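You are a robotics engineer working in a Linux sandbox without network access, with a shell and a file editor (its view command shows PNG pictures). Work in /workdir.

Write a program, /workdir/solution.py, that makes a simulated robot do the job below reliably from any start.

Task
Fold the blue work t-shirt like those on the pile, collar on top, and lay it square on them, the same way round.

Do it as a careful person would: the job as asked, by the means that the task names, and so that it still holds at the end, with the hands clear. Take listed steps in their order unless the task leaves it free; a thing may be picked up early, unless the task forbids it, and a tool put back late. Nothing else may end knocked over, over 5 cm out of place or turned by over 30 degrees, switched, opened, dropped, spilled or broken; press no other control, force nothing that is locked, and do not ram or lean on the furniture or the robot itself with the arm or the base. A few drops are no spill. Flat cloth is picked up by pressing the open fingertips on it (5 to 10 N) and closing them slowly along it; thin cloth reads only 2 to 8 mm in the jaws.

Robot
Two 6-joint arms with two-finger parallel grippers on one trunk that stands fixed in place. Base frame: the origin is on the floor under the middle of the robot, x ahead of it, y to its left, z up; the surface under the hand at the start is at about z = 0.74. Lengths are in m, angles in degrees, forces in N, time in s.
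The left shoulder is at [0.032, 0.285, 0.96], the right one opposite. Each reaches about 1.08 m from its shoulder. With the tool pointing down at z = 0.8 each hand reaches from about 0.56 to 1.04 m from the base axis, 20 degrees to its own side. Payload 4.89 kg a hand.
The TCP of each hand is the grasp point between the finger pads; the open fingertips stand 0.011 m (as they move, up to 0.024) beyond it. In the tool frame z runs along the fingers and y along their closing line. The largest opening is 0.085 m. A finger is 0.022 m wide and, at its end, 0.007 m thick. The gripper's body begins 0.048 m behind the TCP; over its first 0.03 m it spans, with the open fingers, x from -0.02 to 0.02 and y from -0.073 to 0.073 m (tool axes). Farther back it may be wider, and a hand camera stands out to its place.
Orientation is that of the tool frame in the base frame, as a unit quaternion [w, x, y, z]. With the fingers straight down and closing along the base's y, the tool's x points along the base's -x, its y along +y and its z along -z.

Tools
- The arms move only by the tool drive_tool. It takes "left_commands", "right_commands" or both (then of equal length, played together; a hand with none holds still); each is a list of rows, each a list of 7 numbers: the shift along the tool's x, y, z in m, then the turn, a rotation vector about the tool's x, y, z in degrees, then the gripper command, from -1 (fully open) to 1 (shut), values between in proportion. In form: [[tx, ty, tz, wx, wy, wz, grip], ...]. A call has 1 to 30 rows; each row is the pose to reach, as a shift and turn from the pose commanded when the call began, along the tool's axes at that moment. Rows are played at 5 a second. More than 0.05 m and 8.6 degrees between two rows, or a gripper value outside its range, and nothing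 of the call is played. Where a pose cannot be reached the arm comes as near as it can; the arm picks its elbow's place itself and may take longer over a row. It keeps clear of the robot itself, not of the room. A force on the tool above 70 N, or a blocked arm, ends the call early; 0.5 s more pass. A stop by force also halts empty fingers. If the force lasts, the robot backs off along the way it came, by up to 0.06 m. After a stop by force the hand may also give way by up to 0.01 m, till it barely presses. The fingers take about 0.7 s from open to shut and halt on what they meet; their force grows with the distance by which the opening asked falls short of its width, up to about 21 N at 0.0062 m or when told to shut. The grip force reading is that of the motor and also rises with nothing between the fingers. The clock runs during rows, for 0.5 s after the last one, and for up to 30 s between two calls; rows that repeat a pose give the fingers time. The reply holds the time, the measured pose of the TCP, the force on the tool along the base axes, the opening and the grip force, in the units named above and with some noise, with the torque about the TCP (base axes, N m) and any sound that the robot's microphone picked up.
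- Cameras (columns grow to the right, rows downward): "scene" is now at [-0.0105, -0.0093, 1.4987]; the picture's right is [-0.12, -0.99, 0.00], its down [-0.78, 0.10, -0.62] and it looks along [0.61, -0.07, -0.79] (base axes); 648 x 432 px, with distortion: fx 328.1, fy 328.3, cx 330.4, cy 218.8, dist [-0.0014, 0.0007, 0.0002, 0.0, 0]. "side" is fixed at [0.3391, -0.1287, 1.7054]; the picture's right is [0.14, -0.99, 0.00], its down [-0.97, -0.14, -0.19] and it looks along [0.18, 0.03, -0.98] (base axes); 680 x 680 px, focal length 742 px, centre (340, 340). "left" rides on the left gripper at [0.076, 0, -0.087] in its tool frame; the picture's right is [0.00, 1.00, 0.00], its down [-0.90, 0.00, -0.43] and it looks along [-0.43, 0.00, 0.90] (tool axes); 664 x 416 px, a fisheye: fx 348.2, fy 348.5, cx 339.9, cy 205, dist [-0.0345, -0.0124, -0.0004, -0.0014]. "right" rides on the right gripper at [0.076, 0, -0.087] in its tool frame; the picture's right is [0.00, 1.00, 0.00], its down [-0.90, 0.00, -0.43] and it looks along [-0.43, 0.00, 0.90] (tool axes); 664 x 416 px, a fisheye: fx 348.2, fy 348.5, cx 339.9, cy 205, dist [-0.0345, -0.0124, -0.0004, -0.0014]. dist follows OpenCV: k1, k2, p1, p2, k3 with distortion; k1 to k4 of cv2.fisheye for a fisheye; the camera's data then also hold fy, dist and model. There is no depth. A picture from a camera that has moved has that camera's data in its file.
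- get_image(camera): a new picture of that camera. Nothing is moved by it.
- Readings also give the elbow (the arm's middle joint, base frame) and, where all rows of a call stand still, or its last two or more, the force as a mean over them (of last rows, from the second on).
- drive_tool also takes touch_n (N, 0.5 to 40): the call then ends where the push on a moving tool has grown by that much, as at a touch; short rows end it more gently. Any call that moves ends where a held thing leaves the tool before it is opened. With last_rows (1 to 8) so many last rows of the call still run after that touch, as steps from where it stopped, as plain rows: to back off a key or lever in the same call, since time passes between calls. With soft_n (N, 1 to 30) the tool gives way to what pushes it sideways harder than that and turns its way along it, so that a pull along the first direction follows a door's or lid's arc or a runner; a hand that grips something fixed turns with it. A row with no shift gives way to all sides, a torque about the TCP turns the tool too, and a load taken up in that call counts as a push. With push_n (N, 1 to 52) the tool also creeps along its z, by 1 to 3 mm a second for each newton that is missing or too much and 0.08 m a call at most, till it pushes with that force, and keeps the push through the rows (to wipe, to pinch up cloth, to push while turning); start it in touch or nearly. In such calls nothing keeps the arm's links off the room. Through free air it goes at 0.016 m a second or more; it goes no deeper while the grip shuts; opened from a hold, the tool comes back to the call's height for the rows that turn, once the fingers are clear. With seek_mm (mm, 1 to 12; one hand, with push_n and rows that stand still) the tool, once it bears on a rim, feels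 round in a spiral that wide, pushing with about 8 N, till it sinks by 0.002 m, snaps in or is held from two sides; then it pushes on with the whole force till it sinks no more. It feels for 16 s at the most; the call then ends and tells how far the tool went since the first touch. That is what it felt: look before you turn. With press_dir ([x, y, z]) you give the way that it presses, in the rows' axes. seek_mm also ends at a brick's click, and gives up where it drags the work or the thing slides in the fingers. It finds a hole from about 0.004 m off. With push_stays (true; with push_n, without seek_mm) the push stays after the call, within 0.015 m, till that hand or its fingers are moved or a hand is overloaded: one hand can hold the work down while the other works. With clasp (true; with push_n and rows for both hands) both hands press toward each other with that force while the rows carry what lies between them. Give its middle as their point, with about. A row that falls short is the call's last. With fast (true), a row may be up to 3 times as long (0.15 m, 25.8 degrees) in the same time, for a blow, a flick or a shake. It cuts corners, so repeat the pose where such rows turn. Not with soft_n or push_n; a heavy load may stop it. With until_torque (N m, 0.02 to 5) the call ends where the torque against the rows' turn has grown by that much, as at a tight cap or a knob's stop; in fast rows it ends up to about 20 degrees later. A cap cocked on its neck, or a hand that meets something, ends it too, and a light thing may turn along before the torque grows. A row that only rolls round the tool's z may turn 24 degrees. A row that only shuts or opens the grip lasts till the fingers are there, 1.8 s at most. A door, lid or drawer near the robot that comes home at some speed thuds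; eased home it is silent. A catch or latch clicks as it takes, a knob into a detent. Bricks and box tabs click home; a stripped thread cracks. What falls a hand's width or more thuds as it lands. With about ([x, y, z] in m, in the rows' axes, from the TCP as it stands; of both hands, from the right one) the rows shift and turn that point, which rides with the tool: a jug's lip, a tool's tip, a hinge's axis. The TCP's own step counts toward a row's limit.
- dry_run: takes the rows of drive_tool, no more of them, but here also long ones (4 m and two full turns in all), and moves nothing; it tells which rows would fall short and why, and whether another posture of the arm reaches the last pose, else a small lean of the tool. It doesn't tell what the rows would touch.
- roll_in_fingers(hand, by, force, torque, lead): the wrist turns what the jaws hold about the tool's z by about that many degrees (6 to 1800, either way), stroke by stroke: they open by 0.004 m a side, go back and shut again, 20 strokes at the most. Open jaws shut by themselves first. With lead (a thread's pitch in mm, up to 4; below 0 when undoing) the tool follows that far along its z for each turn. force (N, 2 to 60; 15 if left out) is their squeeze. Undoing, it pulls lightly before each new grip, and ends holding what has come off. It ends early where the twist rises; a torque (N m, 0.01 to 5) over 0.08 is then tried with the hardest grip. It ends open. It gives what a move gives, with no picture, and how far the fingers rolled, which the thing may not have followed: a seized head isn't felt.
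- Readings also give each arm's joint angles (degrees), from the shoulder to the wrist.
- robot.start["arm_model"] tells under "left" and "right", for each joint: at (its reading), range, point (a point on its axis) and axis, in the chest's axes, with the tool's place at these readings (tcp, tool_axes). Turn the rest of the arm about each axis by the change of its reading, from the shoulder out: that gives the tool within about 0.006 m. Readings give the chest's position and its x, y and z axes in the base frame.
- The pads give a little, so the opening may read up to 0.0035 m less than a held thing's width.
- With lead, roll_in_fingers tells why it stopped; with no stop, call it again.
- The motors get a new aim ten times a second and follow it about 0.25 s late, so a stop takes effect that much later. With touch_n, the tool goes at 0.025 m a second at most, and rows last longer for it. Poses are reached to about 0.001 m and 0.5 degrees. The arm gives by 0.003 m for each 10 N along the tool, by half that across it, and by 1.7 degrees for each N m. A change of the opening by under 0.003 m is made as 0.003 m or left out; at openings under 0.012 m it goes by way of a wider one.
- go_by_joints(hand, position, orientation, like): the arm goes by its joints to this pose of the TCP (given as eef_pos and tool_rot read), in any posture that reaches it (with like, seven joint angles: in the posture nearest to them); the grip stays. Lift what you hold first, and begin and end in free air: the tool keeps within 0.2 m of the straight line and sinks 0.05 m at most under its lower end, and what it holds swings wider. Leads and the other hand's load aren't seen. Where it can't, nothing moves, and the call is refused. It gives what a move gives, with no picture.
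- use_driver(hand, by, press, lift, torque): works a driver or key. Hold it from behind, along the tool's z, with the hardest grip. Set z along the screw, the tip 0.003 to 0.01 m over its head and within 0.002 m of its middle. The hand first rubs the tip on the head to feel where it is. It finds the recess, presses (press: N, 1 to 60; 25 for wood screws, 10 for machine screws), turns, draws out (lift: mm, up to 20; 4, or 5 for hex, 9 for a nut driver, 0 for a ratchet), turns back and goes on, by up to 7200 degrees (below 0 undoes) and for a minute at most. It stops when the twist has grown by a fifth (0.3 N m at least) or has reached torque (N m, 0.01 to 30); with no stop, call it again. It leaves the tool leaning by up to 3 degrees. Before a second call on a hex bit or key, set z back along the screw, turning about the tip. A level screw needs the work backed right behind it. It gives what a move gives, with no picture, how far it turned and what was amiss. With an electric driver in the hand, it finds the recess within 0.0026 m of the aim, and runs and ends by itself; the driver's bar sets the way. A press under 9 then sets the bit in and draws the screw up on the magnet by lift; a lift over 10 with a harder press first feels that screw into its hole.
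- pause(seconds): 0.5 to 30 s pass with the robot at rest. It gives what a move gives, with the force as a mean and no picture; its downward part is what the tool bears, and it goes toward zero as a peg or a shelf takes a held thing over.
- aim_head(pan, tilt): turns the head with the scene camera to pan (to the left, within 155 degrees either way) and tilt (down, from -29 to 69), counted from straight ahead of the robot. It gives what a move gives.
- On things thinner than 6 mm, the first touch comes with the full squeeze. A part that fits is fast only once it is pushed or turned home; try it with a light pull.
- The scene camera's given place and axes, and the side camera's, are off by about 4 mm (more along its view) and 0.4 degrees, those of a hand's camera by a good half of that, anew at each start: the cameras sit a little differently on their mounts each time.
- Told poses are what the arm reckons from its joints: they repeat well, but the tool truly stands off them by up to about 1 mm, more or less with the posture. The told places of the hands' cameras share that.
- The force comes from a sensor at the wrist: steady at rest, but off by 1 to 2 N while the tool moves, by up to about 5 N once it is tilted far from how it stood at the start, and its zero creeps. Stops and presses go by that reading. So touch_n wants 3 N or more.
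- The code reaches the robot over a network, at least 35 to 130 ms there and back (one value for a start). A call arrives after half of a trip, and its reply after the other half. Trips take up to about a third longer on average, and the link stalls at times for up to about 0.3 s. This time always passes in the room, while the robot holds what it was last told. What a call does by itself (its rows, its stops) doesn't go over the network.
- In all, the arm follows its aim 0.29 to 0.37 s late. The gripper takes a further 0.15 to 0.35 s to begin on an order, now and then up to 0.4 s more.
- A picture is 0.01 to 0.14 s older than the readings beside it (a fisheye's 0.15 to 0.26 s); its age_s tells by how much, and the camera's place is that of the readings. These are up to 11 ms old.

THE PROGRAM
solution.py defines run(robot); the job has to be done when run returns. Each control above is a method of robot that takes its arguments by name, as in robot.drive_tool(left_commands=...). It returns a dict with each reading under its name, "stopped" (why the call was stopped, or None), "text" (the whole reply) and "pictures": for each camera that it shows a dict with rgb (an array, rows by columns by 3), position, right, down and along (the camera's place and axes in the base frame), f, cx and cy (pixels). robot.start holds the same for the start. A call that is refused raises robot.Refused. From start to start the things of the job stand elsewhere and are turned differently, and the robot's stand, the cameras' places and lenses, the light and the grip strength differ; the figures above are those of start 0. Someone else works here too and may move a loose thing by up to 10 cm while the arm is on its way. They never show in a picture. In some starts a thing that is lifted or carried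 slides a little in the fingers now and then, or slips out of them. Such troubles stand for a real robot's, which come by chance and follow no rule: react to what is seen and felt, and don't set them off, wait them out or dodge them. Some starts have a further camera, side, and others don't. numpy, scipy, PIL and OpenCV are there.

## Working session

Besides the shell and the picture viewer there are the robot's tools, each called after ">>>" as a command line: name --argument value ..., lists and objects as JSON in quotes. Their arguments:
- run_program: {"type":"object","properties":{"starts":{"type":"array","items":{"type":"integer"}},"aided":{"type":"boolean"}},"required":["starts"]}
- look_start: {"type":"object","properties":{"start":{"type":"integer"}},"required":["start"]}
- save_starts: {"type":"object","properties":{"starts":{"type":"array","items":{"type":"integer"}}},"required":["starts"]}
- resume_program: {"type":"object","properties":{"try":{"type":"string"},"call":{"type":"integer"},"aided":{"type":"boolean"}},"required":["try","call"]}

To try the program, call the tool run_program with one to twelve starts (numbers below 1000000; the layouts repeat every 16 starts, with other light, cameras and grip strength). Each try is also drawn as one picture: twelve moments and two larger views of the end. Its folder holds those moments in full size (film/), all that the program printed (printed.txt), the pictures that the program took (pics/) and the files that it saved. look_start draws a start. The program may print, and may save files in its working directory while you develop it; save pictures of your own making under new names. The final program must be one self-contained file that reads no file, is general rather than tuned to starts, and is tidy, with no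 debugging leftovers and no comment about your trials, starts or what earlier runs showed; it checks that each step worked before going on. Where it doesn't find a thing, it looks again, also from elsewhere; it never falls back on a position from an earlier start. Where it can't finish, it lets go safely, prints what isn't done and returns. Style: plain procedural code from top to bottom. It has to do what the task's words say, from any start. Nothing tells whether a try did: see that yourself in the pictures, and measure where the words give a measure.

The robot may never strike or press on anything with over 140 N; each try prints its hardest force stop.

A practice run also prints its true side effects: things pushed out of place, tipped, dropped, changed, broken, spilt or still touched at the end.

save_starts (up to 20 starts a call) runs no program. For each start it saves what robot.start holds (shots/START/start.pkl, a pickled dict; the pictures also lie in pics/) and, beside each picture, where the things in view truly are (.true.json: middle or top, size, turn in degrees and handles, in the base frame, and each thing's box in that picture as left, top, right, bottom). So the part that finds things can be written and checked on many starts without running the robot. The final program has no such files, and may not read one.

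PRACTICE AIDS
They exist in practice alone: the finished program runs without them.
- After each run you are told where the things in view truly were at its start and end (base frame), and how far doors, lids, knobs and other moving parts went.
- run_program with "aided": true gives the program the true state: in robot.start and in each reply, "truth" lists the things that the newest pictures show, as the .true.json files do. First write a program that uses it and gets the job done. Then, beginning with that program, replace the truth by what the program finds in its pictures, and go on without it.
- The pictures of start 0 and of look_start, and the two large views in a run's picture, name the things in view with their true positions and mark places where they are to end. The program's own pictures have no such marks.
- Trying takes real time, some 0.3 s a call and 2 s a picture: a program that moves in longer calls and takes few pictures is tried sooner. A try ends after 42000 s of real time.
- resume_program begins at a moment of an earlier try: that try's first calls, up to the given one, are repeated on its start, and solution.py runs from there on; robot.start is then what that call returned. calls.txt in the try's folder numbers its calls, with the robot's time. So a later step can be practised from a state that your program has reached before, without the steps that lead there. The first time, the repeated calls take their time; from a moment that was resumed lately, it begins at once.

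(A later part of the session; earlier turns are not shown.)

```bash
cd /workdir; sed -n 520,1020p solution.py
```

```text
    pic["tone"] = np.stack([tone[..., 1], green, blue], -1)
    return pic


def head_picture(point):
    """A picture by the head as it looks at a point."""
    d = np.asarray(point, float) - HEAD
    pan, tilt = bearing(d), float(np.clip(np.degrees(np.arctan2(-d[2], np.hypot(d[0], d[1]))), -25, 68))
    if S["gaze"] is None or norm(S["gaze"] - [pan, tilt]) > 4:
        take(S["robot"].aim_head(pan=pan, tilt=tilt))
        S["gaze"] = np.array([pan, tilt])
    return picture("scene")


def lookup(pic, points):
    """For a sheet of points in the room: where the picture shows cloth, where it shows anything, and the tones."""
    u, v, ok = project(pic, points)
    u, v = u.astype(np.float32), v.astype(np.float32)
    seen = ok & (cv2.remap(pic["arms"] * 255, u, v, cv2.INTER_LINEAR) == 0)
    cloth = seen & (cv2.remap(pic["cloth"] * 255, u, v, cv2.INTER_LINEAR) > 127)
    return cloth, seen, cv2.remap(pic["tone"], u, v, cv2.INTER_LINEAR)


def blobs(mask, least):
    """The filled patches of a mask with at least so many cells, largest first."""
    labels, count = ndimage.label(ndimage.binary_fill_holes(mask))
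    sizes = np.bincount(labels.ravel(), minlength=count + 1)
    return [labels == k for k in np.argsort(-sizes) if k and sizes[k] >= least]


def grown(mask, cells):
    return cv2.dilate(mask.astype(np.uint8), cv2.getStructuringElement(cv2.MORPH_ELLIPSE, (2 * cells + 1,) * 2)) > 0


def cell_of(xy):
    cell = np.round((np.asarray(xy)[:2] - GRID[0, 0]) / CELL).astype(int)
    return tuple(np.clip(cell, 0, np.array(GRID.shape[:2]) - 1))


def print_on(cloth, seen, tone):
    """The cells of the light print within a patch of cloth."""
    inner = ~grown(~cloth, 3) & seen
    return inner & (tone[..., 0] > np.median(tone[..., 0][cloth]) + 0.55)


def outline(patch):
    """Evenly spaced points round a patch of cells."""
    contours = cv2.findContours(patch.astype(np.uint8), cv2.RETR_EXTERNAL, cv2.CHAIN_APPROX_NONE)[0]
    contour = max(contours, key=len)[:, 0]
    points = ndimage.gaussian_filter1d(GRID[contour[:, 1], contour[:, 0]], 1.0, axis=0, mode="wrap")
    return along_line(np.concatenate([points, points[:1]]), 0.004)[:-1]


def bends(edge):
    """The angle by which an outline turns at each point, positive at outer corners."""
    before, after = edge - np.roll(edge, 5, 0), np.roll(edge, -5, 0) - edge
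    return np.degrees(np.arctan2(before[:, 0] * after[:, 1] - before[:, 1] * after[:, 0], (before * after).sum(1)))


def edge_scan(pic, starts, way, z=TABLE + 0.004, reach=0.2):
    """Where lines from these points along way leave the cloth; lines that the picture does not settle are dropped."""
    steps = np.arange(0, reach + 0.03, 0.001)
    cloth, seen, _ = lookup(pic, level(starts[:, None] + steps[:, None] * way, z))
    bare = ndimage.minimum_filter1d(~cloth, 31, axis=1, origin=-15)
    bare &= ndimage.minimum_filter1d(seen, 11, axis=1, origin=-5)
    ends = bare.argmax(1)
    good = bare.any(1) & (ends > 3) & cloth[np.arange(len(starts)), ends - 2]
    return (starts + steps[ends, None] * way)[good]


def edge_line(points, way):
    """A straight line through most of these points, running along way: (point, direction)."""
    if len(points) < 4:
        raise Trouble("an edge of the cloth is not in sight")
    s, d = points @ way, points @ leftward(way)
    i, j = np.triu_indices(len(s), len(s) // 3)
    slope = np.median((d[j] - d[i]) / (s[j] - s[i]))
    return way * s.mean() + leftward(way) * np.median(d - slope * (s - s.mean())), unit(way + slope * leftward(way))


# ---------------------------------------------------------------- the bench and what is on it

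def bench_edges(pic, seed):
    """Keep the first long, straight colour edges in each direction from a point on the bench."""
    cloth, seen, tone = lookup(pic, level(GRID, TABLE))
    tone = cv2.GaussianBlur(tone * np.float32([1, 4, 2]), (0, 0), 1)
    tone[grown(cloth | ~seen, 7)] = np.nan
    i, j = cell_of(seed)
    bands = tone[:, max(j - 100, 0):j + 100], tone[max(i - 50, 0):i + 130].transpose(1, 0, 2)
    for name, axis, way in (("front", 0, -1), ("back", 0, 1), ("right", 1, -1), ("left", 1, 1)):
        jumps = norm(bands[axis][6:] - bands[axis][:-6], axis=-1)
        strong = np.nan_to_num(jumps) > 0.22
        valid = np.isfinite(jumps).sum(1)
        edge = (valid > 30) & (strong.sum(1) > np.maximum(0.6 * valid, 0 if name == "left" else 50))
        order = np.arange((i, j)[axis], len(jumps)) if way > 0 else np.arange((i, j)[axis] - 6, -1, -1)
        blind = np.cumsum(valid[order] <= 30) * CELL
        found = order[edge[order] & (blind < 0.03)]
        if len(found):
            value = GRID[0, 0, axis] + (found[0] + 3 + 2 * way) * CELL
            S["bench"][name] = (min if way > 0 else max)(value, S["bench"].get(name, value))


def pile_fit(patch, views):
    """The pile's fit; the yellow of the print lies toward the collar from the white."""
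    def print_seen(view):
        return print_on(patch, *view[1:]).sum() if (view[1] & patch).sum() > 0.7 * patch.sum() else 0

    middle, axis = box_of(GRID[patch])[:2]
    _, seen, tone = max(views, key=print_seen)
    light = print_on(patch, seen, tone)
    if light.sum() < 20:
        return None
    blue = tone[..., 2][light]
    lead = -np.mean((blue - blue.mean()) * (GRID[light] @ axis))
    return np.array([*middle, bearing(axis * np.sign(lead))])


def survey():
    """Find the bench's edges, the pile and the loose shirt; returns the place of the shirt."""
    start = S["robot"].start
    pics = [picture(camera, start) for camera in ("scene", "left", "right") if camera in start["pictures"]]
    scenes = pics[:1]
    ways = {"left": [park("left")], "right": [(*spot("right", [0.5, -0.3, 1.2]), 0.045)]}
    for attempt in range(6):
        move(ways)
        scenes += [head_picture([0.7, y, TABLE]) for y in (0.4, -0.35)]
        pics += scenes[-2:] + [picture("right")]
        views = [lookup(pic, level(GRID, TABLE + 0.02)) for pic in pics]
        seen = np.any([v[1] for v in views], 0)
        cloth = seen & np.all([v[0] | ~v[1] for v in views], 0)
        found = blobs(cloth, 0.004 / CELL ** 2)
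        whole = [b for b in found if (grown(b, 3) & ~seen).sum() < 60 and b.sum() * CELL ** 2 > 0.02]
        fill = [b.sum() * CELL ** 2 / np.prod(box_of(GRID[b])[2:]) for b in whole]
        if len(whole) >= 2 and max(fill) > 0.85:
            S["pile"] = pile_fit(whole.pop(int(np.argmax(fill))), views)
            heap = GRID[whole[0]].mean(0)
            for pic in scenes:
                bench_edges(pic, heap)
            if S["pile"] is not None and {"front", "back", "left"} <= set(S["bench"]):
                return heap
        unseen = [grown(b, 3) & ~seen for b in found]
        unseen = [GRID[u].mean(0) for u in unseen if u.sum() >= 60]
        goal = unseen[0] if unseen else np.array([0.55, (-0.6, 0.0)[attempt % 2]])
        ways = {"right": [spot("right", at(goal + [0.05, 0], 1.15))],
                "left": [spot("left", [0.55, (0.3, 0.7)[attempt % 2], 1.1])]}
        if attempt == 2:
            pics = []
    raise Trouble("the shirt, the pile and the bench were not all found")


def left_end(pile):
    return placed([FOLDED_WIDTH / 2, 0], pile)[1] + FOLDED_LENGTH / 2 * abs(heading(pile[2])[1])


def work_y(span):
    """Where along the bench something so wide lies clear of the pile and best in reach of both hands."""
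    return float(max(min(0.0, S["bench"]["left"] - 0.1 - span / 2), left_end(S["pile"]) + 0.04 + span / 2))


def work_x():
    """How far ahead both hands work best on a shirt with its sides folded in."""
    return max(S["bench"]["front"] + FOLDED_WIDTH / 2 + 0.025, 0.61)


def on_pile(xy):
    """The places on the bench that the pile covers or hides from the head."""
    d, axis = xy - S["pile"][:2], heading(S["pile"][2])
    along, across = np.abs(d @ axis - 0.03), np.abs(d @ leftward(axis) + 0.02)
    return (along < FOLDED_LENGTH / 2 + 0.06) & (across < FOLDED_WIDTH / 2 + 0.05)


def on_bench(xy):
    """The places on the bench, or just beside it, where the loose shirt may show."""
    bench, x, y = S["bench"], xy[..., 0], xy[..., 1]
    return (x > bench["front"] - 0.1) & (x < bench["back"] + 0.2) & (y < bench["left"] + 0.05) & ~on_pile(xy)


def shirt_in(pic):
    """The shirt's patch on the bench (or None), the cells that the picture shows, and their tones."""
    cloth, seen, tone = lookup(pic, level(GRID, TABLE + 0.004))
    free = on_bench(GRID)
    found = blobs(cloth & free, 0.004 / CELL ** 2)
    return (found[0] if found else None), seen & free, tone


def see_shirt():
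    """The shirt's patch on the bench as the head sees it, and the cells that it sees."""
    for aside in (0.0, 0.4, -0.4):
        shirt, seen, _ = shirt_in(head_picture(at(S["shirt"] + [0, aside], TABLE)))
        if shirt is not None:
            S["shirt"] = GRID[shirt].mean(0)
            return shirt, seen
    S["may be on pile"] = True
    raise Trouble("the shirt is not in sight")


# ---------------------------------------------------------------- taking hold of cloth

def touching(xy, R, width, up):
    """The TCP's place when the lowest point of the fingertips is so far above the bench at xy."""
    return at(xy, TABLE + up + 0.011 * abs(R[2, 0])) - R[:, 2] * fingertip(width)


def toward_other(places):
    """For two hands at work close together, the way from each to the other; else nothing."""
    near = len(places) == 2 and norm(places["left"] - places["right"]) < 0.3
    return {h: unit(places[OTHER[h]] - places[h])[:2] if near else np.zeros(2) for h in places}


def grasps(hand, xy, yaw, leeway, either_way=True):
    """The options (cost, place, turn) to put both fingertips on the bench at xy, the jaws closing about across yaw."""
    pan, found = bearing(xy - FOOT[hand][:2]), []
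    pan = pan + np.clip(wrap(yaw_of(pose(hand)[1]) - pan), -45, 45) if either_way else yaw
    for turn, tilt in product(range(-leeway, leeway + 1, 15), range(-40, 41, 10)):
        R = down(pan + wrap(yaw + turn - pan, 180), tilt)
        supported = xy[0] - 0.03 * abs(R[0, 1]) > S["bench"]["front"] + 0.005
        if supported and all(reaches(hand, touching(xy, R, 0.04, up), R) for up in (0, 0.12)):
            found.append((abs(turn) + 1.2 * abs(tilt), touching(xy, R, 0.04, 0.03), R))
    return found


def grasp_goals(targets, leeway, way=None, yaw=None):
    """Places and turns of the tools for the targets (point, inward) at which the arms keep apart, or None."""
    least_x = S["bench"]["front"] + (0.018 if way is None else 0.037)
    places = {h: np.maximum(target[0], [least_x, -np.inf]) for h, target in targets.items()}
    options = {h: [(0, *pose(h))] for h in HANDS}
    for h, inner in toward_other(places).items():
        if way is None:
            options[h] = grasps(h, places[h] + 0.018 * inner, bearing(targets[h][1]), leeway)
        else:
            options[h] = grasps(h, places[h], bearing(way) + 90 if yaw is None else yaw, leeway, yaw is None)
    poses = best_pair(options, 0.045, lambda h, p, R: (p + 0.09 * UP * (h in targets), R))
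    return poses and {h: (places[h], poses[h][1]) for h in targets}


def hover(goals, width):
    """Bring open hands above their goals (place, turn); returns why they stopped, if they did."""
    return travel({h: (touching(xy, R, width, 0.12), R, width) for h, (xy, R) in goals.items()})


def pinch(goals, width, inner, raised=0.0):
    """Press the open fingertips on the cloth and close them along it; a hand's finger on its inner side stays put."""
    if move({h: [(touching(xy, R, width, up + raised), R, width) for up in (0.04, 0.008, 0.002, -0.001)]
             for h, (xy, R) in goals.items()}):
        return
    paths = {h: [] for h in goals}
    for s in (0.75, 0.5, 0.25, 0.0, 0.0) if any(inner[h].any() for h in goals) else (0.6, 0.0):
        for h, (xy, R) in goals.items():
            place = touching(xy + inner[h] * width * (1 - s) / 2, R, s * width, raised - 0.001 * (s > 0))
            paths[h].append((place, R, s * width))
    if play(paths):
        set_jaws(goals, 0.0)


def close_look(hand, point, inward, radius):
    """Where the hand's camera finds a target that was seen from afar: (point, inward) or None."""
    pic = picture(hand)
    if radius:
        steps = np.arange(-0.12, 0.12, 0.0015)
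        area = point + np.stack(np.meshgrid(steps, steps, indexing="ij"), -1)
        near = (norm(area - point, axis=-1) < radius + 0.02) & (area[..., 0] > S["bench"]["front"])
        found = blobs(lookup(pic, level(area, TABLE + 0.004))[0] & near, 150)
        if found:
            points = area[found[0]]
            end = farthest(points, -inward, 0.004)
            if norm(end - point) < radius:
                return end, unit(points[norm(points - end, axis=1) < 0.035].mean(0) - end)
        if radius < ANY_TIP:
            return None
    ends = edge_scan(pic, placed_row([-0.012, 0.06], [0.012, 0.06], [*point, bearing(inward)], 7), -inward, reach=0.11)
    return (np.median(ends, 0), inward) if len(ends) > 2 else None


def take_hold(targets, leeway=90, width=0.04, inset=0.014, way=None, yaw=None, least=0.0):
    """Pinch with each hand its target, at least so thick; returns whether that worked.

    A target is a point of the outline, the direction into the cloth, and a search radius for a corner or 0 for an
    edge. The jaws close along the edge, or along a given way into the cloth, which makes the pinch a hinge."""
    for deeper in (0.0, 0.004, 0.008):
        goals = grasp_goals(targets, leeway, way, yaw)
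        if not goals:
            return False
        let_go(targets)
        if hover(goals, max(width, 0.045)):
            return False
        found = {h: close_look(h, *target) for h, target in targets.items()}
        if not all(found.values()):
            return False
        for h, (point, inward) in found.items():
            depth = inset + 0.004 * (targets[h][2] > 0) if way is None else inset / max(inward @ way, 0.7)
            found[h] = (point + inward * (depth + deeper), inward)
        goals = grasp_goals(found, leeway, way, yaw)
        if not goals:
            return False
        pinch(goals, width, toward_other({h: goals[h][0] for h in goals}) if way is None else dict.fromkeys(goals, way))
        targets = {h: target for h, target in targets.items() if not holds(h) or opening(h) < least}
        if not targets:
            return True
    return False


def set_free(way, width, sweep, sink=0.0, floor=TABLE):
    """Let go of a hinge: the fingers behind stay put as they open, then all sweep the cloth's end flat and rise."""
    tips, turns = {h: fingertips(h) for h in HANDS}, in_hand()[1]
    for length in sweep * np.array([1, 0.85, 0.7, 0.5]):
        places = {h: tips[h] + at(way * (width / 2 + length), 0) for h in HANDS}
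        ends = carrying(places, turns, way, floor=floor, last={h: pose(h) for h in HANDS})
        if ends:
            break
    else:
        raise Trouble("there is no room to let go")

    def finger(h, R, opened, on, up):
        place = tips[h] + at(way * (opened / 2 + on), up + opened / 2 * abs(R[2, 1]))
        return place - R[:, 2] * fingertip(opened), R, opened

    move({h: [finger(h, turns[h], s * width, 0, 0) for s in (0.5, 1, 1)]
          + [finger(h, ends[h][1], width, length, up) for up in (-sink, 0.012, 0.05)] for h in HANDS}, step=0.015)


def look_along(fit, places):
    """Let go, and take the hands' pictures from above these places of the shirt, looking toward its collar."""
    let_go(places)
    travel({h: (*spot(h, at(placed(place, fit), TABLE + 0.27), fit[2] + 180), 0.085) for h, place in places.items()})
    return {h: picture(h) for h in places}


# ---------------------------------------------------------------- opening the shirt up

def hanging(hands):
    """How far the shirt hangs below the hands; None where they have lost it."""
    top = np.mean([pose(h)[0] for h in hands], 0)
    pic = head_picture(top - UP * 0.3)
    ys = [pose(h)[0][1] for h in hands]
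    y, depth = np.meshgrid(np.arange(min(ys) - 0.13, max(ys) + 0.13, 0.004), np.arange(0, top[2] - TABLE + 0.05, 0.004))
    sheet = np.stack([np.full_like(y, top[0]), y, top[2] - depth], -1)
    sight = sheet - pic["position"]
    behind = pic["position"] + sight * (TABLE - pic["position"][2]) / np.minimum(sight[..., 2:], -0.01)
    found = blobs(lookup(pic, sheet)[0] & ~on_pile(behind[..., :2]), 300)
    if not found or not all(holds(h) for h in hands):
        return None
    return float(depth[found[0]].max())


def see_heap():
    """The shirt's patch and the cells in sight, from a hand above it where one has a good view."""
    shirt, seen = see_shirt()
    above = at(S["shirt"] - [0.08, 0], TABLE + 0.3)
    for hand in ("right", "left"):
        R = leaned(hand, above, down(), 20)
        if R is not None:
            move({hand: [(above, R, 0.085)], OTHER[hand]: [park(OTHER[hand])]}, step=0.08, rest=1)
            close, in_sight, _ = shirt_in(picture(hand))
            if close is not None and (close & shirt).sum() > 0.6 * shirt.sum():
                return close, in_sight
            break
    return shirt, seen


def first_grip():
    """Take a pointed lobe of the heap that has not been tried; returns whether that worked."""
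    shirt, seen = see_heap()
    edge = outline(shirt)
    bend, blind, middle = bends(edge), grown(~seen, 4), box_of(edge)[0]
    tips = np.flatnonzero(bend >= ndimage.maximum_filter1d(bend, 11, mode="wrap"))
    for k in sorted(tips, key=lambda k: abs(wrap(bearing(edge[k] - middle) + 130)) + max(0, 60 - bend[k])):
        if blind[cell_of(edge[k])] or any(norm(edge[k] - p) < 0.03 for p in S["lobes"]):
            continue
        inward = leftward(unit(edge[(k + 6) % len(edge)] - edge[k - 6]))
        for hand in ("right", "left"):
            if grasps(hand, edge[k], bearing(inward), 90):
                if norm(pose(OTHER[hand])[0] - park(OTHER[hand])[0]) > 0.05:
                    withdraw([OTHER[hand]])
                S["lobes"].append(edge[k])
                return take_hold({hand: (edge[k], inward, 0.02 if bend[k] > 40 else 0)})
    S["lobes"] = []
    return False


def second_grip(hand):
    """Let the shirt hang from one hand, trail its lowest tip on the bench and take that with the other.

    Returns a length that the cloth between the hands has at least, or None."""
    free, side = OTHER[hand], OUT[hand]
    x, y = max(S["bench"]["front"] + 0.14, 0.55), min(work_y(0.6), 0.22) + 0.08 * (hand == "right")
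    p = pose(hand)[0]
    let_go([free])
    move({hand: [spot(hand, at(p, max(p[2], 1.0)))] + [spot(hand, [x, y + 0.1 * side, z]) for z in (1.3, 1.56)],
          free: [spot(free, at(pose(free)[0], 1.05)), park(free), park(free)]}, step=0.08, rest=2)
    depth = hanging([hand])
    if depth is None:
        return None
    S["shirt"], way = np.array([x, y]), [spot(hand, [x, y - 0.03 * side, TABLE + depth + 0.04])]
    inward = np.array([0, side])
    for aside, lower in ((0.3, 0.22), (0.36, 0.36)):
        move({hand: way + [spot(hand, [x, y + aside * side, TABLE + max(depth - lower, 0.15)])]}, step=0.06)
        way = []
        cloth = lookup(head_picture([x, y, TABLE]), level(GRID, TABLE + 0.004))[0]
        found = blobs(cloth & on_bench(GRID) & (np.abs(GRID[..., 0] - x) < 0.2), 0.002 / CELL ** 2)
        if found and take_hold({free: (farthest(GRID[np.any(found, 0)], -inward), inward, ANY_TIP)}):
            S["newer"] = free
            return min(depth - 0.08, norm(pose("left")[0] - pose("right")[0]) + 0.15)
        withdraw([free])
    return None


def lift_and_stretch(span, yaws, drop, known):
    """Raise both hands before the head, the right one lower by drop, and draw the cloth between them taut.

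    Where its length is known, the force tells what little is missing; else the hands feel their way apart."""
    x, y = max(S["bench"]["front"] + 0.14, 0.5), min(work_y(span), 0.3)
    height = max(1.1, *(pose(h)[0][2] for h in HANDS))
    ways, widest = {}, {}
    for h in HANDS:
        p, R = pose(h)
        goal = np.array([x, y + OUT[h] * span / 2, 1.4 + OUT[h] * drop / 2])
        end = spot(h, [x, y + OUT[h] * 0.42, goal[2]], yaws[h])
        lean = max((end[1], spot(h, goal, yaws[h])[1]), key=lambda turn: turn[2, 2])
        middle = spot(h, at(p + (goal - p) * [0.5, 0.7, 0], height), yaws[h] + wrap(yaw_of(R) - yaws[h]) / 2)
        ways[h], widest[h] = [middle, (goal, lean)], [(end[0], lean)]
    move(ways, step=0.07, rest=3 if known else 1)
    if both_hold() and not known:
        move(widest, step=0.02, touch_n=4.0)
    wider = 0.0
    while both_hold() and known and wider < 0.05 and tension() < 2.0:
        wider += min((2.8 - tension()) / 80, 0.026 - wider / 3)
        move({h: [(way[1][0] + [0, OUT[h] * wider / 2, 0], way[1][1])] for h, way in ways.items()}, step=0.01, rest=1)
    return both_hold()


def lay_start():
    """How far ahead a hanging shirt begins its way onto the bench."""
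    return max(S["bench"]["front"] - 0.08, 0.27)


def farthest_reach(y, height, yaws):
    """How far ahead both hands can hold the cloth at these places along the bench."""
    x = S["bench"]["back"] - 0.08
    while x > 0.6 and any(leaned(h, [x, y[h], TABLE + height], down(yaws[h]), 60) is None for h in HANDS):
        x -= 0.01
    return x


def lay_end(depth):
    """Lower the lower part of the hanging shirt on the bench and trail it some way, so that its end lies open."""
    span = pose("left")[0][1] - pose("right")[0][1] - 0.015
    middle = work_y(max(span + 0.06, 0.66))
    y = {h: middle + OUT[h] * span / 2 for h in HANDS}
    end = max(S["bench"]["front"] + 0.09, 0.42)
    far = min(farthest_reach(y, 0.25, dict.fromkeys(HANDS, 0.0)), end + depth - 0.05)
    height = float(np.clip(1.15 * depth - 0.92 * (far - end), 0.07, 0.4))
    stations = np.linspace([lay_start(), depth + 0.03], [far, height], 4)
    move({h: [spot(h, [x, y[h], TABLE + up]) for x, up in stations] for h in HANDS}, step=0.06)
    S["shirt"] = np.array([end + 0.15, middle])


def hem_corners(shirt, seen, depth):
    """The two corners of the laid shirt's near end, if that is straight and wide enough to be the hem.

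    The side below the newer hold lies open; the other may be tucked under, which will do for the left one."""
    points = GRID[shirt]
    points = points[points[:, 0] < points[:, 0].min() + 0.17]
    left, right = (farthest(points, heading(a), 0.004) for a in (135, -135))
    along, width = unit(right - left), norm(right - left)
    edge = (outline(shirt) - left) @ np.array([along, leftward(along)]).T
    edge = edge[(edge[:, 0] > 0.03) & (edge[:, 0] < width - 0.03) & (edge[:, 1] < 0.1)]
    if len(edge) < 10 or not 0.31 < width < 0.51 or depth < 0.46:
        return None
    rough = np.abs(edge[:, 1] - np.polyval(np.polyfit(*edge.T, 2), edge[:, 0])).max()
    if rough > 0.013 or np.abs(edge[:, 1]).max() > 0.056 or abs(along[0]) > 0.34:
        return None
    if width < 0.43 and grown(~seen, 4)[cell_of(left)]:
        return right - along * min(width + 0.09, 0.44), right
    return (left, right) if width > 0.43 or (S["newer"] == "right" and depth > 0.51) else None


def next_grip(shirt, hem):
    """Take the near end of the laid shirt: both corners where it is the hem, else its tip.

    Returns a length that the cloth between the hands has at least, or None."""
    tip = farthest(GRID[shirt], heading(180))
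    choices = [{h: (tip, heading(0), ANY_TIP)} for h in (OTHER[S["newer"]], S["newer"])]
    if hem:
        choices.insert(0, {"left": (hem[0], heading(-45), ANY_TIP), "right": (hem[1], heading(45), 0.06)})
    targets = next((c for c in choices if grasp_goals(c, 90)), None)
    if targets is None or not take_hold(targets):
        withdraw([h for h in HANDS if not holds(h)] or [S["newer"]])
        return None
    S["newer"] = next(iter(targets))
    line = pose("left")[0] - pose("right")[0]
    return np.hypot(line[1], abs(line[0]) + abs(line[2])) - (0.0 if len(targets) == 2 else 0.07)


def hem_to_side(shirt):
    """With the shirt laid collar first from its hem, move the left hand to the shoulder below the right."""
    edge = outline(shirt)
    peak = farthest(edge, heading(-168), 0.002)
    shoulder = edge[(np.abs(norm(edge - peak, axis=1) - 0.085) + (edge[:, 1] > peak[1])).argmin()]
    if shoulder[0] - peak[0] > 0.07 or not 0.07 < peak[1] - pose("right")[0][1] < 0.26:
        return False
    x = max(pose("right")[0][0] - 0.13, shoulder[0] + 0.27)
```

```bash
cd /workdir; sed -n 1020,1544p solution.py
```

```text
    x = max(pose("right")[0][0] - 0.13, shoulder[0] + 0.27)
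    move({h: [spot(h, [x, pose(h)[0][1] - 0.01 * OUT[h], TABLE + 0.08])] for h in HANDS}, step=0.06)
    let_go(["left"])
    move({"right": [spot("right", pose("right")[0] + [-0.02, -0.1, 0.03])],
          "left": [spot("left", pose("left")[0] + [-0.06, 0, 0.08])]}, step=0.06)
    return take_hold({"left": (shoulder, leftward(unit(shoulder - peak)), 0)}, 60)


def find_side():
    """Pass the shirt from hold to hold till the right hand has a corner of the hem and the left its shoulder."""
    span = hem = None
    while time_left() > 0:
        if span is None or not both_hold():
            if not any(holds(h) for h in HANDS) and not first_grip():
                withdraw(HANDS)
                continue
            hem, span = None, second_grip("left" if holds("left") else "right")
        depth = span and lift_and_stretch(span, dict.fromkeys(HANDS, 0.0), 0.0, known=False) and hanging(HANDS)
        span = None
        if not depth:
            continue
        width = pose("left")[0][1] - pose("right")[0][1]
        by_hem = hem and depth > 0.55 and 0.3 < width < 0.53
        lay_end(depth)
        shirt, seen = see_shirt()
        hem = hem_corners(shirt, seen, depth)
        by_hem = by_hem or (not hem and depth > 0.66 and 0.39 < width < 0.53)
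        if by_hem and both_hold() and hem_to_side(shirt):
            return
        if both_hold():
            span = next_grip(shirt, hem)
    raise Trouble("the shirt could not be opened up")


# ---------------------------------------------------------------- laying it flat

def top_edge(across):
    """How far below the shirt's top its upper edge runs, so far from the middle."""
    return float(np.interp(abs(across), *PATTERN[:6].T))


def sleeve_end(fit):
    """Where the upper edge of the near sleeve should end, or leave the bench."""
    across = min(SLEEVE_TIP[0], placed([0, SLEEVE_TIP[1]], fit)[0] - S["bench"]["front"] - 0.008)
    return placed([-across, top_edge(across)], fit)


def match_collar(shirt, seen, guess):
    """The fit, near a guess, at which the collar and the near shoulder lie on the outline, and how far they are off."""
    edge = (shirt ^ grown(shirt, 1)) & ~grown(~seen, 1)
    depth = (ndimage.distance_transform_edt(~edge) * np.where(shirt, 1, -1) - 0.5) * CELL
    line = along_line(np.concatenate([PATTERN[5:0:-1] * [-1, 1], PATTERN[:6]]), 0.008)
    line = line[(line[:, 0] > -0.2) & (line[:, 0] < 0.06)]
    points, wanted = np.concatenate([line, line + [0, 0.012]]), np.repeat([0, 0.011], len(line))
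    best = np.array(guess, float)
    for reach, step, turn in ((0.11, 0.005, 4.0), (0.006, 0.001, 0.5)):
        shifts = np.stack(np.meshgrid(*[np.arange(-reach, reach + 1e-6, step)] * 2), -1).reshape(-1, 2)
        found = []
        for angle in best[2] + turn * np.arange(-8, 9):
            cells = (placed(points, [*best[:2], angle]) + shifts[:, None] - GRID[0, 0]) / CELL
            depths = ndimage.map_coordinates(depth, cells.transpose(2, 0, 1), order=1, cval=-1)
            miss = np.minimum(np.abs(depths - wanted), 0.01).mean(1)
            found.append((miss.min(), *(best[:2] + shifts[miss.argmin()]), angle))
        error, *best = min(found)
    return np.array(best), error


def lay_side(depth, yaws, beyond):
    """Lay the shirt that hangs by a side with its collar to the left, that side folded over on top; returns its fit.

    The right hand holds the hem so far beyond the side's fold. The shirt is trailed a little toward its
    collar, which keeps the free corner of the hem from curling."""
    span = norm(fingertips("left") - fingertips("right")) - 0.002
    drop = fingertips("left")[2] - fingertips("right")[2]
    top = max(max(left_end(S["pile"]) + 0.11, LEFT_HAND_LEAST_Y) + LENGTH, S["least collar y"])
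    y, x0 = {"left": top - 0.03, "right": top - 0.03 - span}, lay_start()
    fold = max(x0 + 0.14, S["bench"]["front"] + 0.03) + SLEEVE_TIP[0] + SIDE_FOLD
    fold = min(fold, farthest_reach(y, 0.035, yaws) - beyond / 2)
    ways = {}
    for h, extra in (("left", 0.0), ("right", beyond)):
        first = [x0, y[h] - 0.14 * (fold - x0), depth + 0.03 + OUT[h] * drop / 2]
        path = [*np.linspace(first, [fold + extra - 0.012, y[h] - OUT[h] * 0.002, 0.04], 4),
                [fold, y[h] - OUT[h] * 0.006, max(0.7 * extra, 0.02)], [fold - extra, y[h] - OUT[h] * 0.011, 0.012]]
        poses = [spot(h, np.add(p, [0, 0, TABLE + 0.012]), yaws[h]) for p in path]
        ways[h] = [(p - R[:, 2] * fingertip(0.0) - 0.012 * UP, R) for p, R in poses]
    move({h: way[:4] for h, way in ways.items()}, step=0.06)
    move({h: way[4:] for h, way in ways.items()}, step=0.03)
    S["shirt"] = np.array([fold - SIDE_FOLD, top - LENGTH / 2])
    return np.array([fold - SIDE_FOLD, top, -90.0])


def inspect_side(guess):
    """Let go and look at a shirt laid with its collar to the left.

    Gives its fit, the near corner of the hem, the near sleeve's tip, points of the far fold, whether the print shows,
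    and how far it is from lying open (rough) and from lying ready to be folded (uneven), 1 being what will just do."""
    pics = look_along(guess, {"left": [-0.08, 0.19], "right": [-0.08, 0.72]})
    top, seen, tone = shirt_in(pics["left"])
    bottom = shirt_in(pics["right"])[0]
    if top is None or bottom is None:
        raise Trouble("the shirt did not come to lie open")
    fit, error = match_collar(top, seen, guess)
    corner = farthest(GRID[bottom], heading(guess[2] - 45), 0.004)
    tip = farthest(GRID[top & (GRID[..., 0] > S["bench"]["front"] + 0.008)], heading(guess[2] - 95), 0.004)
    face_up = (print_on(top, seen, tone) & (norm(GRID - placed([0, 0.19], fit), axis=-1) < 0.11)).sum() > 30
    fit[2] = bearing(corner - fit[:2]) + np.degrees(np.arctan2(HALF_BODY, LENGTH))
    inward = heading(fit[2] + 90)
    far = np.concatenate([edge_scan(pics[h], placed_row([0.05, a], [0.05, b], fit, 16), inward)
                          for h, a, b in (("left", 0.07, 0.3), ("right", 0.52, 0.65))])
    skew = abs(norm(corner - fit[:2]) - np.hypot(HALF_BODY, LENGTH))
    rough = max((error - 0.0025) / 0.0012, skew / 0.04, norm(tip - sleeve_end(fit)) / 0.075,
                abs(wrap(fit[2] - guess[2])) / 10)
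    uneven = max(rough, skew / 0.02, np.abs((far - fit[:2]) @ inward - SIDE_FOLD).max(initial=0) / NEAT)
    return {"fit": fit, "corner": corner, "tip": tip, "far": far, "face up": face_up, "rough": rough, "uneven": uneven}


def spread_out():
    """Bring the shirt to lie flat, print down, collar to the left and the far side folded in; returns how it lies.

    Lifting it by the near side and laying it again turns it over and smooths it. From where it lies flat
    with the print up, it is lifted by the line of that side's fold."""
    flap = HALF_BODY - 0.012 - SIDE_FOLD
    while True:
        find_side()
        span, beyond = LENGTH - 0.06, flap
        yaws = {"left": np.clip(wrap(yaw_of(pose("left")[1]) - 90), -150, 90), "right": -100.0}
        for roughest in (2.3, 1.6, 1.5, 1.5, 1.5, 1.5):
            depth = lift_and_stretch(span, yaws, 0.1 - beyond, known=True) and hanging(HANDS)
            if not depth:
                break
            lie = inspect_side(lay_side(depth, yaws, beyond))
            if not lie["face up"] and not beyond and lie["uneven"] < 1:
                return lie
            if lie["rough"] > roughest:
                withdraw(HANDS)
                take_hold({"left": (lie["tip"], heading(0), ANY_TIP)})
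                break
            fit = lie["fit"]
            if lie["face up"] and lie["rough"] < 1:
                beyond, across = 0.0, SIDE_FOLD - 0.009
                hem = (placed([-SIDE_FOLD - 0.007, LENGTH], fit), -heading(fit[2]), 0)
            else:
                beyond, across = flap, SIDE_FOLD + 0.008
                hem = (lie["corner"], heading(fit[2] + 135), 0.04)
            shoulder = (placed([-across, top_edge(across)], fit), heading(fit[2] - 20), 0)
            if not take_hold({"left": shoulder, "right": hem}, 45):
                break
            span = norm(fingertips("left") - fingertips("right"))
            yaws = {h: yaw_of(pose(h)[1]) for h in HANDS}


# ---------------------------------------------------------------- folding

def long_edge(pic, fit, side):
    """The far (1) or near (-1) edge of the shirt."""
    toward = heading(fit[2])
    starts = placed_row([0.06 * side, 0.08], [0.06 * side, 0.6], fit, 40)
    return edge_line(edge_scan(pic, starts, side * leftward(toward), TABLE + 0.006), toward)


def fold_near_side(lie):
    """Draw the shirt nearer by its sleeve and hem corner and fold them over onto the back; returns the strip's fit."""
    fit, inward = lie["fit"], heading(lie["fit"][2] + 90)
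    far = edge_line(lie["far"], heading(fit[2]))
    targets = {"left": (lie["tip"], inward, 0.06), "right": (lie["corner"], heading(fit[2] + 135), 0.04)}
    if not take_hold(targets, 15, width=0.03, inset=0.02, way=inward, least=0.0018):
        raise Trouble("the near side could not be taken")
    starts, turns = in_hand()
    slack = sleeve_end(fit) - lie["tip"]
    starts["left"] += unit(slack) * max(norm(slack) - 0.012, 0)
    flap = {h: (crossing(far, (starts[h], inward)) - starts[h]) @ inward - STRIP_AT[h] for h in HANDS}
    pull = max(placed([0, 0.3], fit)[0] - work_x(), 0.03)
    starts = {h: starts[h] - inward * pull + leftward(inward) * OUT[h] * 0.006 for h in HANDS}
    carry([({h: at(starts[h] + inward * pull * s, TABLE + 0.012) for h in HANDS}, turns, inward) for s in (0.9, 0.0)],
          step=0.03)
    fit = np.array([*(fit[:2] - inward * pull), fit[2]])
    middle = at(placed([0, 0.3], fit), TABLE)
    far, toward = long_edge(head_picture(middle), fit, 1)
    inward = leftward(toward)

    def swung(angle, short, up):
        on, high = 1 - np.cos(np.radians(angle)), 0.6 * np.sin(np.radians(angle))
        tips = {h: at(starts[h] + inward * (flap[h] * on - short[h] * angle / 180), TABLE + up + flap[h] * high)
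                for h in HANDS}
        return tips, turns, inward, angle / 6

    short = {"left": 0.05, "right": 0.035}
    carry([swung(angle, short, 0.012 + 0.01 * angle / 180) for angle in (40, 75, 110, 145, 180)], step=0.03)
    near = long_edge(head_picture(middle), fit, -1)
    for h in HANDS:
        too_wide = (far - crossing(near, (starts[h], inward))) @ inward - STRIP_AT[h]
        short[h] -= np.clip(2 * too_wide, 0, 0.085)
    carry([swung(180, short, 0.015)], step=0.02)
    set_free(inward, 0.03, 0.04)
    return np.array([*(far - inward * STRIP / 2 + toward * ((fit[:2] - far) @ toward)), bearing(toward)])


def inspect_strip(guess):
    """The fit and the length of the shirt with its sides folded in, and how far across its hem ends on either side."""
    pics = look_along(guess, {"left": [0, 0.16], "right": [0, 0.65]})
    toward, edges = heading(guess[2]), []
    for s in (1, -1):
        parts = [edge_scan(pics[h], placed_row([0.03 * s, a], [0.03 * s, b], guess, 16), s * leftward(toward))
                 for h, a, b in (("left", 0.07, 0.3), ("right", 0.44, 0.63))]
        edges.append(np.concatenate(parts))
    far, near = (edge_line(edge, toward) for edge in edges)
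    middle, axis = (far[0] + near[0]) / 2, unit(far[1] + near[1])
    tops = edge_scan(pics["left"], placed_row([-0.11, 0.1], [0.11, 0.1], guess, 45), -toward)
    if len(tops) < 10:
        raise Trouble("the collar is not in sight")
    fit = np.array([*(middle + axis * np.percentile((tops - middle) @ axis, 5)), bearing(axis)])
    hem = edge_scan(pics["right"], placed_row([-0.09, LENGTH - 0.1], [0.09, LENGTH - 0.1], fit, 20), axis)
    length = norm(crossing(edge_line(hem, leftward(axis)), (middle, axis)) - fit[:2])
    halves = np.abs((np.concatenate(edges) - fit[:2]) @ leftward(axis))
    if np.percentile(np.abs(halves - STRIP / 2), 90) > NEAT or abs(length - LENGTH) > 0.035:
        raise Trouble("the sides do not lie folded in evenly")
    return fit, length, [np.median((edge[-4:] - fit[:2]) @ leftward(axis)) for edge in edges]


def take_end(fit, places, width, inset, least):
    """Pinch the shirt's lower end with both hands at these places of it; returns whether that worked."""
    way = -heading(fit[2])
    targets = {h: (placed(places[h], fit), way, 0) for h in HANDS}
    return any(take_hold(targets, leeway, width, inset, way, fit[2] + 90, least) for leeway in (0, 30))


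def find_shoulders(guess, span):
    """The middle between the points of the shoulders' edge that lie so far apart, as the hands above them see it."""
    toward, found = heading(guess[2]), []
    for h, s in OUT.items():
        pic, outward = picture(h), s * leftward(toward)
        side = edge_scan(pic, placed_row([0.09 * s, 0.06], [0.09 * s, 0.12], guess), outward, TABLE + 0.008, 0.09)
        across = np.median((side - guess[:2]) @ outward) - (STRIP - span) / 2 if len(side) else span / 2
        starts = placed_row([(across - 0.01) * s, 0.08], [(across + 0.01) * s, 0.08], guess)
        top = edge_scan(pic, starts, -toward, reach=0.13)
        if len(top) > 2:
            found.append(np.median(top, 0) - outward * span / 2)
    if not found:
        raise Trouble("the shoulders are not in sight")
    return np.mean(found, 0)


def fold_hem(fit, length, sides):
    """Draw the strip by its hem to where both hands reach its top, and lay the hem there; returns the packet's fit."""
    if not take_end(fit, {h: [side - OUT[h] * 0.024, length] for h, side in zip(HANDS, sides)}, 0.038, 0.019, 0.0032):
        raise Trouble("the hem could not be taken")
    way, radius = -heading(fit[2]), length / 2 - 0.055
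    pull = max(fit[1] - max(S["least collar y"], 0.45), 0.0)
    starts, turns = in_hand()[0], {"left": down(fit[2] + 90), "right": down(fit[2] + 90, 15)}
    span = norm(starts["left"] - starts["right"])
    starts = {h: starts[h] + unit(starts[h] - starts[OTHER[h]]) * 0.004 for h in HANDS}
    path = [(0.0, 0.03)] + [(0.08 - back, 0.2) for back in np.linspace(min(pull, 0.08), pull, int(pull / 0.1) + 1)]
    path += [(radius * on - pull, radius * up) for on, up in ((0.7, 0.88), (1.2, 0.85), (1.5, 0.58), (1.7, 0.3))]
    carry([({h: at(starts[h] + way * on, TABLE + up) for h in HANDS}, turns, way) for on, up in path], step=0.04)
    shoulders = find_shoulders(np.array([*(fit[:2] - way * pull), fit[2]]), span)
    fit = np.array([*(shoulders + way * top_edge(span / 2)), fit[2]])
    ends = {h: placed([OUT[h] * (span / 2 + 0.004), HEM_BELOW_TOP + 0.038], fit) for h in HANDS}
    carry([({h: at(ends[h] - way * back, TABLE + up) for h in HANDS}, turns, way, 20)
           for back, up in ((0.015, 0.05), (0.0, 0.022))], step=0.025)
    set_free(way, 0.03, 0.05, sink=0.004)
    return fit


# ---------------------------------------------------------------- the pile

def above_pile(fit):
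    """A picture of the pile from the right hand above it."""
    travel({"right": (*spot("right", at(placed([0, -0.17], fit), PILE_TOP + 0.36), fit[2]), 0.085)})
    return picture("right")


def measure_pile(guess):
    """The pile's fit, going by its sides and its near edge."""
    fit = np.array(guess, float)
    for _ in range(3):
        pic, axis = above_pile(fit), heading(fit[2])
        scans = [(placed_row([0.04 * s, -0.1], [0.04 * s, 0.1], fit), s * leftward(axis)) for s in (1, -1)]
        scans.append((placed_row([-0.12, -0.08], [0.12, -0.08], fit, 20), -axis))
        edges = [edge_scan(pic, starts, way, PILE_TOP - 0.01, 0.24) for starts, way in scans]
        if min(len(edge) for edge in edges) < 4:
            fit[:2] -= 0.04 * axis
            continue
        left, right, near = (edge_line(edge, way) for edge, way in zip(edges, (axis, axis, leftward(axis))))
        axis = unit(left[1] + right[1] - leftward(near[1]))
        corners = crossing(left, near), crossing(right, near)
        found = np.array([*(np.mean(corners, 0) + axis * FOLDED_LENGTH / 2), bearing(axis)])
        if norm(found[:2] - fit[:2]) < 0.05 and abs(norm(corners[0] - corners[1]) - FOLDED_WIDTH) < 0.04:
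            return found
        fit = found
    raise Trouble("the pile cannot be made out")


def slide_pile(goal, tilt):
    """Push the pile sideways to the goal with both open fingertips against its foot."""
    start = S["pile"]
    side = -np.sign((goal[:2] - start[:2]) @ leftward(heading(start[2])))

    def finger(fit, away, up):
        R = down(fit[2] - 90 * side, tilt)
        return touching(placed([side * (FOLDED_WIDTH / 2 + 0.011 + away), 0], fit), R, 0.08, up), R, 0.08

    travel({"right": finger(start, 0.035, 0.12)}, 0.2, 0)
    way = [finger(start, 0.035, 0.06), finger(start, 0.035, 0.004), finger(start, 0.005, 0.003)]
    move({"right": way + [finger(start + (goal - start) * s, 0, 0.003) for s in (0.25, 0.5, 0.75, 1)]}, step=0.025)
    move({"right": [finger(goal, 0.035, 0.005), finger(goal, 0.045, 0.16)]})
    S["pile"] = measure_pile(goal)


def return_pile(leeway):
    """Push the pile back to where it stood, if it is farther off than this."""
    for _ in range(2):
        if S["home"] is not None and abs((S["home"] - S["pile"])[:2] @ leftward(heading(S["home"][2]))) > leeway:
            withdraw(["left"])
            slide_pile(S["home"], 26)


def hanging_at(middle, height, angle, span, turns, floor=TABLE, banks=60):
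    """The station at which the hands hold the packet's fold level about a middle, its print facing along a bearing.

    The turns are those of the tools for the bearing 0."""
    tips = {h: at(middle + OUT[h] * leftward(heading(angle)) * span / 2, height) for h in HANDS}
    return tips, {h: turned(UP, angle) @ turns[h] for h in HANDS}, heading(angle), 10, floor, banks


def draping(pile, span, turns, banks=60):
    """Stations that let the hanging packet down over the far edge of the pile and trail it to the near one.

    The last is where letting go ends. All are turned a little, since the leaning left hand draws its side farther."""
    pile = pile - [0, 0, 0.5]
    path = [(0.19, 0.375), (0.19, 0.315), (0.13, 0.255), (0.0, 0.155), (-0.1, 0.07), (-0.14, 0.022), (-0.225, 0.022)]
    return [hanging_at(placed([0.004, along], pile), PILE_TOP + up, pile[2], span, turns, PILE_TOP,
                       banks if up > 0.2 else 60) for along, up in path]


def pile_in_reach(pile):
    """The nearest place to the left at which both hands can lay the shirt on the pile without twisting it."""
    span, turns = 2 * FOLD_GRIP + 0.01, {"left": down(90, -18), "right": down(90, 8)}
    start = carrying(*hanging_at(np.array([0.6, -0.2]), TABLE + 0.42, -20, span, turns))
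    for shift in [0.0, *np.arange(0.04, 0.7, 0.03)]:
        for turn in sorted({0.0, *np.clip(np.array([5, 14, 22]) - pile[2], 0, 120 * shift)}):
            pushed_short = pile + [0.01 - 0.12 * shift * (pile[2] > 0), max(shift - 0.02, 0) - 0.01, turn]
            ways = route(start, draping(pushed_short, span, turns, 10))
            if ways and all(way[0][1][2, 2] < -0.4 and way[-1][1][2, 2] < -0.8 for way in ways.values()):
                return pile + [0, shift, turn]
    raise Trouble("the pile is out of reach")


def fetch_pile():
    """Measure the pile, and push it into the reach of both hands where it is not."""
    S["pile"] = measure_pile(S["pile"])
    if S["home"] is None:
        S["home"] = S["pile"]
    goal = pile_in_reach(S["home"])
    if goal[1] > S["pile"][1] + 0.015:
        slide_pile(goal, 0)


def lay_on_pile(fit):
    """Lift the packet by its fold and let it down on the pile with its other face up."""
    places = {h: [OUT[h] * FOLD_GRIP, (LENGTH + HEM_BELOW_TOP) / 2 - 0.02] for h in HANDS}
    if not take_end(fit, places, 0.05, 0.012, 0.004):
        raise Trouble("the fold could not be taken")
    way, angle = -heading(fit[2]), fit[2]
    starts, turns = in_hand()
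    start, span = (starts["left"] + starts["right"]) / 2, norm(starts["left"] - starts["right"]) + 0.004
    # Fingers that lean toward each other keep the hanging sides from spreading.
    turns = {h: turned([1, 0, 0], -OUT[h] * 8) @ turned(UP, -angle) @ turns[h] for h in HANDS}
    drape = draping(S["pile"], span, turns)
    risen = [*(start + way * 0.165), 0.43, angle]
    goal = [*np.mean(list(drape[0][0].values()), 0)[:2], 0.43, S["pile"][2]]
    path = [[*start, 0.03, angle], [*(start + way * 0.0825), 0.2145, angle], *np.linspace(risen, goal, 8)[:-1]]
    carry([hanging_at(np.array([x, y]), TABLE + up, turn, span, turns) for x, y, up, turn in path] + drape[:1],
          step=0.04, rest=6)
    S["may be on pile"] = True
    carry(drape[1:-1], step=0.025)
    set_free(-heading(S["pile"][2]), 0.035, 0.045, floor=PILE_TOP)
    withdraw(["left"])


# ---------------------------------------------------------------- checking the result

def on_top(pic, across, along, z):
    """Places on the pile, across and along it from its middle, and what the picture shows there."""
    places = np.stack(np.meshgrid(across, along, indexing="ij"), -1)
    return places, *lookup(pic, level(placed(places, S["pile"]), z))


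def creases(light, plain):
    """How strongly ridges of about a finger's width shade the plain part of the cloth."""
    weight = np.float32(plain)
    fine, coarse = (cv2.GaussianBlur(light * weight, (0, 0), s) / (cv2.GaussianBlur(weight, (0, 0), s) + 1e-6)
                    for s in (1.2, 4))
    return float((fine - coarse)[plain].std())


def top_view(thickness):
    """The outline, the lettering and the creases of the pile with a shirt so thick on it, in the pile's axes."""
    pic, steps = above_pile(S["pile"]), np.arange(-0.28, 0.28, 0.002)
    found = blobs(on_top(pic, steps, steps, PILE_TOP + thickness / 3)[1], 5000)
    if not found:
        raise Trouble("the pile is not in sight")
    places, cloth, seen, tone = on_top(pic, steps, steps, PILE_TOP + thickness)
    patch, printed = found[0], print_on(cloth & found[0], seen, tone)
    if printed.sum() < 500:
        raise Trouble("the print does not show on top of the pile")
    light = places[printed]
    letters = light[np.abs(light[:, 1] - np.median(light[:, 1]) + 0.005) < 0.025]
    line = np.linalg.eigh(np.cov(letters.T))[1][:, 1]
    sides = np.array([[-steps[row].min(), steps[row].max()] for row in patch.T if row.sum() > 0.7 * patch.sum(0).max()])
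    chest = patch & (np.abs(places[..., 0]) < 0.11) & (places[..., 1] < 0.06)
    view = {"low": places[patch].min(0), "high": places[patch].max(0),
            "bulge": (sides.max(0) - np.median(sides, 0)).max(),
            "letters": np.array([*letters.mean(0), wrap(bearing(line), 180)]),
            "creases": creases(tone[..., 0], chest & ~grown(~cloth, 10) & ~grown(printed, 5))}
    return view


def find_collar():
    """The place on the pile of the shirt's top, going by the seam round its collar."""
    above = at(placed([0, 0.1], S["pile"]), PILE_TOP + 0.16)
    travel({"right": (*spot("right", above, S["pile"][2]), 0.085)}, 0.16, 2)
    across, along = np.arange(-0.13, 0.13, 0.001), np.arange(-0.02, 0.2, 0.001)
    places, cloth, seen, tone = on_top(picture("right"), across, along, PILE_TOP + 0.01)
    plain = ~grown(~cloth | print_on(cloth, seen, tone), 7)
    if plain.mean() < 0.3:
        raise Trouble("the pile is not in sight")
    light = tone[..., 0] + tone[..., 2] / 2
    lines = cv2.GaussianBlur(light, (0, 0), 2.5) - light
    lines = np.float32(np.clip(lines / (2 * np.median(np.abs(lines[plain]))), -1, 1) * plain)
    arcs = [cv2.ellipse(np.zeros((201, 201), np.float32), (210, 100), (110, half), 0, 115, 245, 1)
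            for half in (80, 85, 90, 95, 100)]
    match = np.max([cv2.filter2D(lines, -1, arc / arc.sum(), borderType=cv2.BORDER_CONSTANT) for arc in arcs], 0)
    if not match.max() > 0.45:
        raise Trouble("the collar does not lie open on top")
    return places[np.unravel_index(match.argmax(), match.shape)] + [0, COLLAR_DEPTH]


def inspect_stack(below):
    """Check the stacked shirt against the view of the one below; the more time there is to do better, the stricter."""
    top, collar = top_view(0.035), find_collar()
    beyond = np.maximum(top["high"] + [0, 0.008], -top["low"]) - [FOLDED_WIDTH / 2 - 0.003, FOLDED_LENGTH / 2]
    shifted = np.abs(top["letters"] - below["letters"]) / [0.028, 0.033, 7]
    off_middle = np.abs(collar - [0.005, FOLDED_LENGTH / 2 + 0.009]) / [NEAT, 0.04]
    faults = {"the shirt juts out over the pile": beyond.max() / NEAT,
              "the shirt is too wide": (top["high"][0] - top["low"][0] - FOLDED_WIDTH + 0.006) / NEAT,
              "some cloth sticks out": top["bulge"] / 0.02,
              "the collar is out of place": off_middle.max(),
              "the shirt does not lie square on the pile": shifted.max(),
              "the shirt is creased": top["creases"] / np.hypot(below["creases"], 0.026)}
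    worst = max(faults, key=faults.get)
    if faults[worst] > min(0.75 + 0.4 * S["now"]["time_s"] / TIME_LIMIT, 1):
        raise Trouble(worst)


# ---------------------------------------------------------------- the job

def find_things():
    S["shirt"] = survey()
    S["least collar y"] = left_end(pile_in_reach(S["pile"])) + FOLDED_LENGTH + 0.1


def fold_and_stack():
    """One go at the whole job, from a shirt that lies anyhow on the bench."""
    lie = spread_out()
    strip = fold_near_side(lie)
    packet = fold_hem(*inspect_strip(strip))
    fetch_pile()
    below = top_view(0.0)
    lay_on_pile(packet)
    inspect_stack(below)


def put_down():
    """Bring a shirt that is still held, or that lies on the pile, back to the free part of the bench."""
    if S["may be on pile"] and not any(holds(h) for h in HANDS):
        withdraw(HANDS)
        for place in ([0, 0], [0.08, -0.12], [-0.08, -0.12]):
            goals = grasp_goals({"right": (placed(place, S["pile"]), heading(0))}, 90)
            if goals and not holds("right") and not hover(goals, 0.045):
                pinch(goals, 0.04, {"right": np.zeros(2)}, PILE_TOP - TABLE + 0.003)
    S["may be on pile"] = False
    hand = next((h for h in ("right", "left") if holds(h)), None)
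    if hand and pose("left")[0][1] < pose("right")[0][1] + 0.12:
        withdraw(HANDS)
    elif hand:
        let_go([OTHER[hand]])
        travel({OTHER[hand]: park(OTHER[hand])})
        S["shirt"] = np.array([work_x() + 0.05, work_y(0.6)])
        path = (pose(hand)[0], 0.6), (S["shirt"] - [0, 0.15], 0.6), (S["shirt"] + [0, 0.15], 0.1)
        move({hand: [spot(hand, at(xy, TABLE + up)) for xy, up in path]})
        withdraw([hand])


def goes_well(step, *arguments):
    """Do a step; says what went wrong with it, if anything did."""
    try:
        step(*arguments)
    except (Trouble, S["robot"].Refused, ValueError) as trouble:
        print("Trouble:", trouble)
        return False
    return True


def run(robot):
    S.clear()
    S.update({"robot": robot, "now": robot.start, "gaze": None, "bench": {}, "pile": None, "home": None,
              "may be on pile": False, "lobes": [], "newer": "left"})
    S["jaw"] = {h: opening(h) for h in HANDS}
    if not goes_well(find_things):
        print("Not done: the shirt is neither folded nor on the pile.")
        return
    done = goes_well(fold_and_stack)
    for _ in range(8):
        if done or time_left() < 350:
            break
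        goes_well(put_down)
        goes_well(return_pile, 0.09)
        goes_well(withdraw, HANDS)
        done = goes_well(fold_and_stack)
    if any(holds(h) for h in HANDS):
        goes_well(put_down)
    if not goes_well(return_pile, 0.025):
        print("Not done: the pile may not be back in its place.")
    goes_well(withdraw, HANDS)
    print("The shirt lies folded on the pile." if done else "Not done: the shirt is not neatly folded on the pile.")
```

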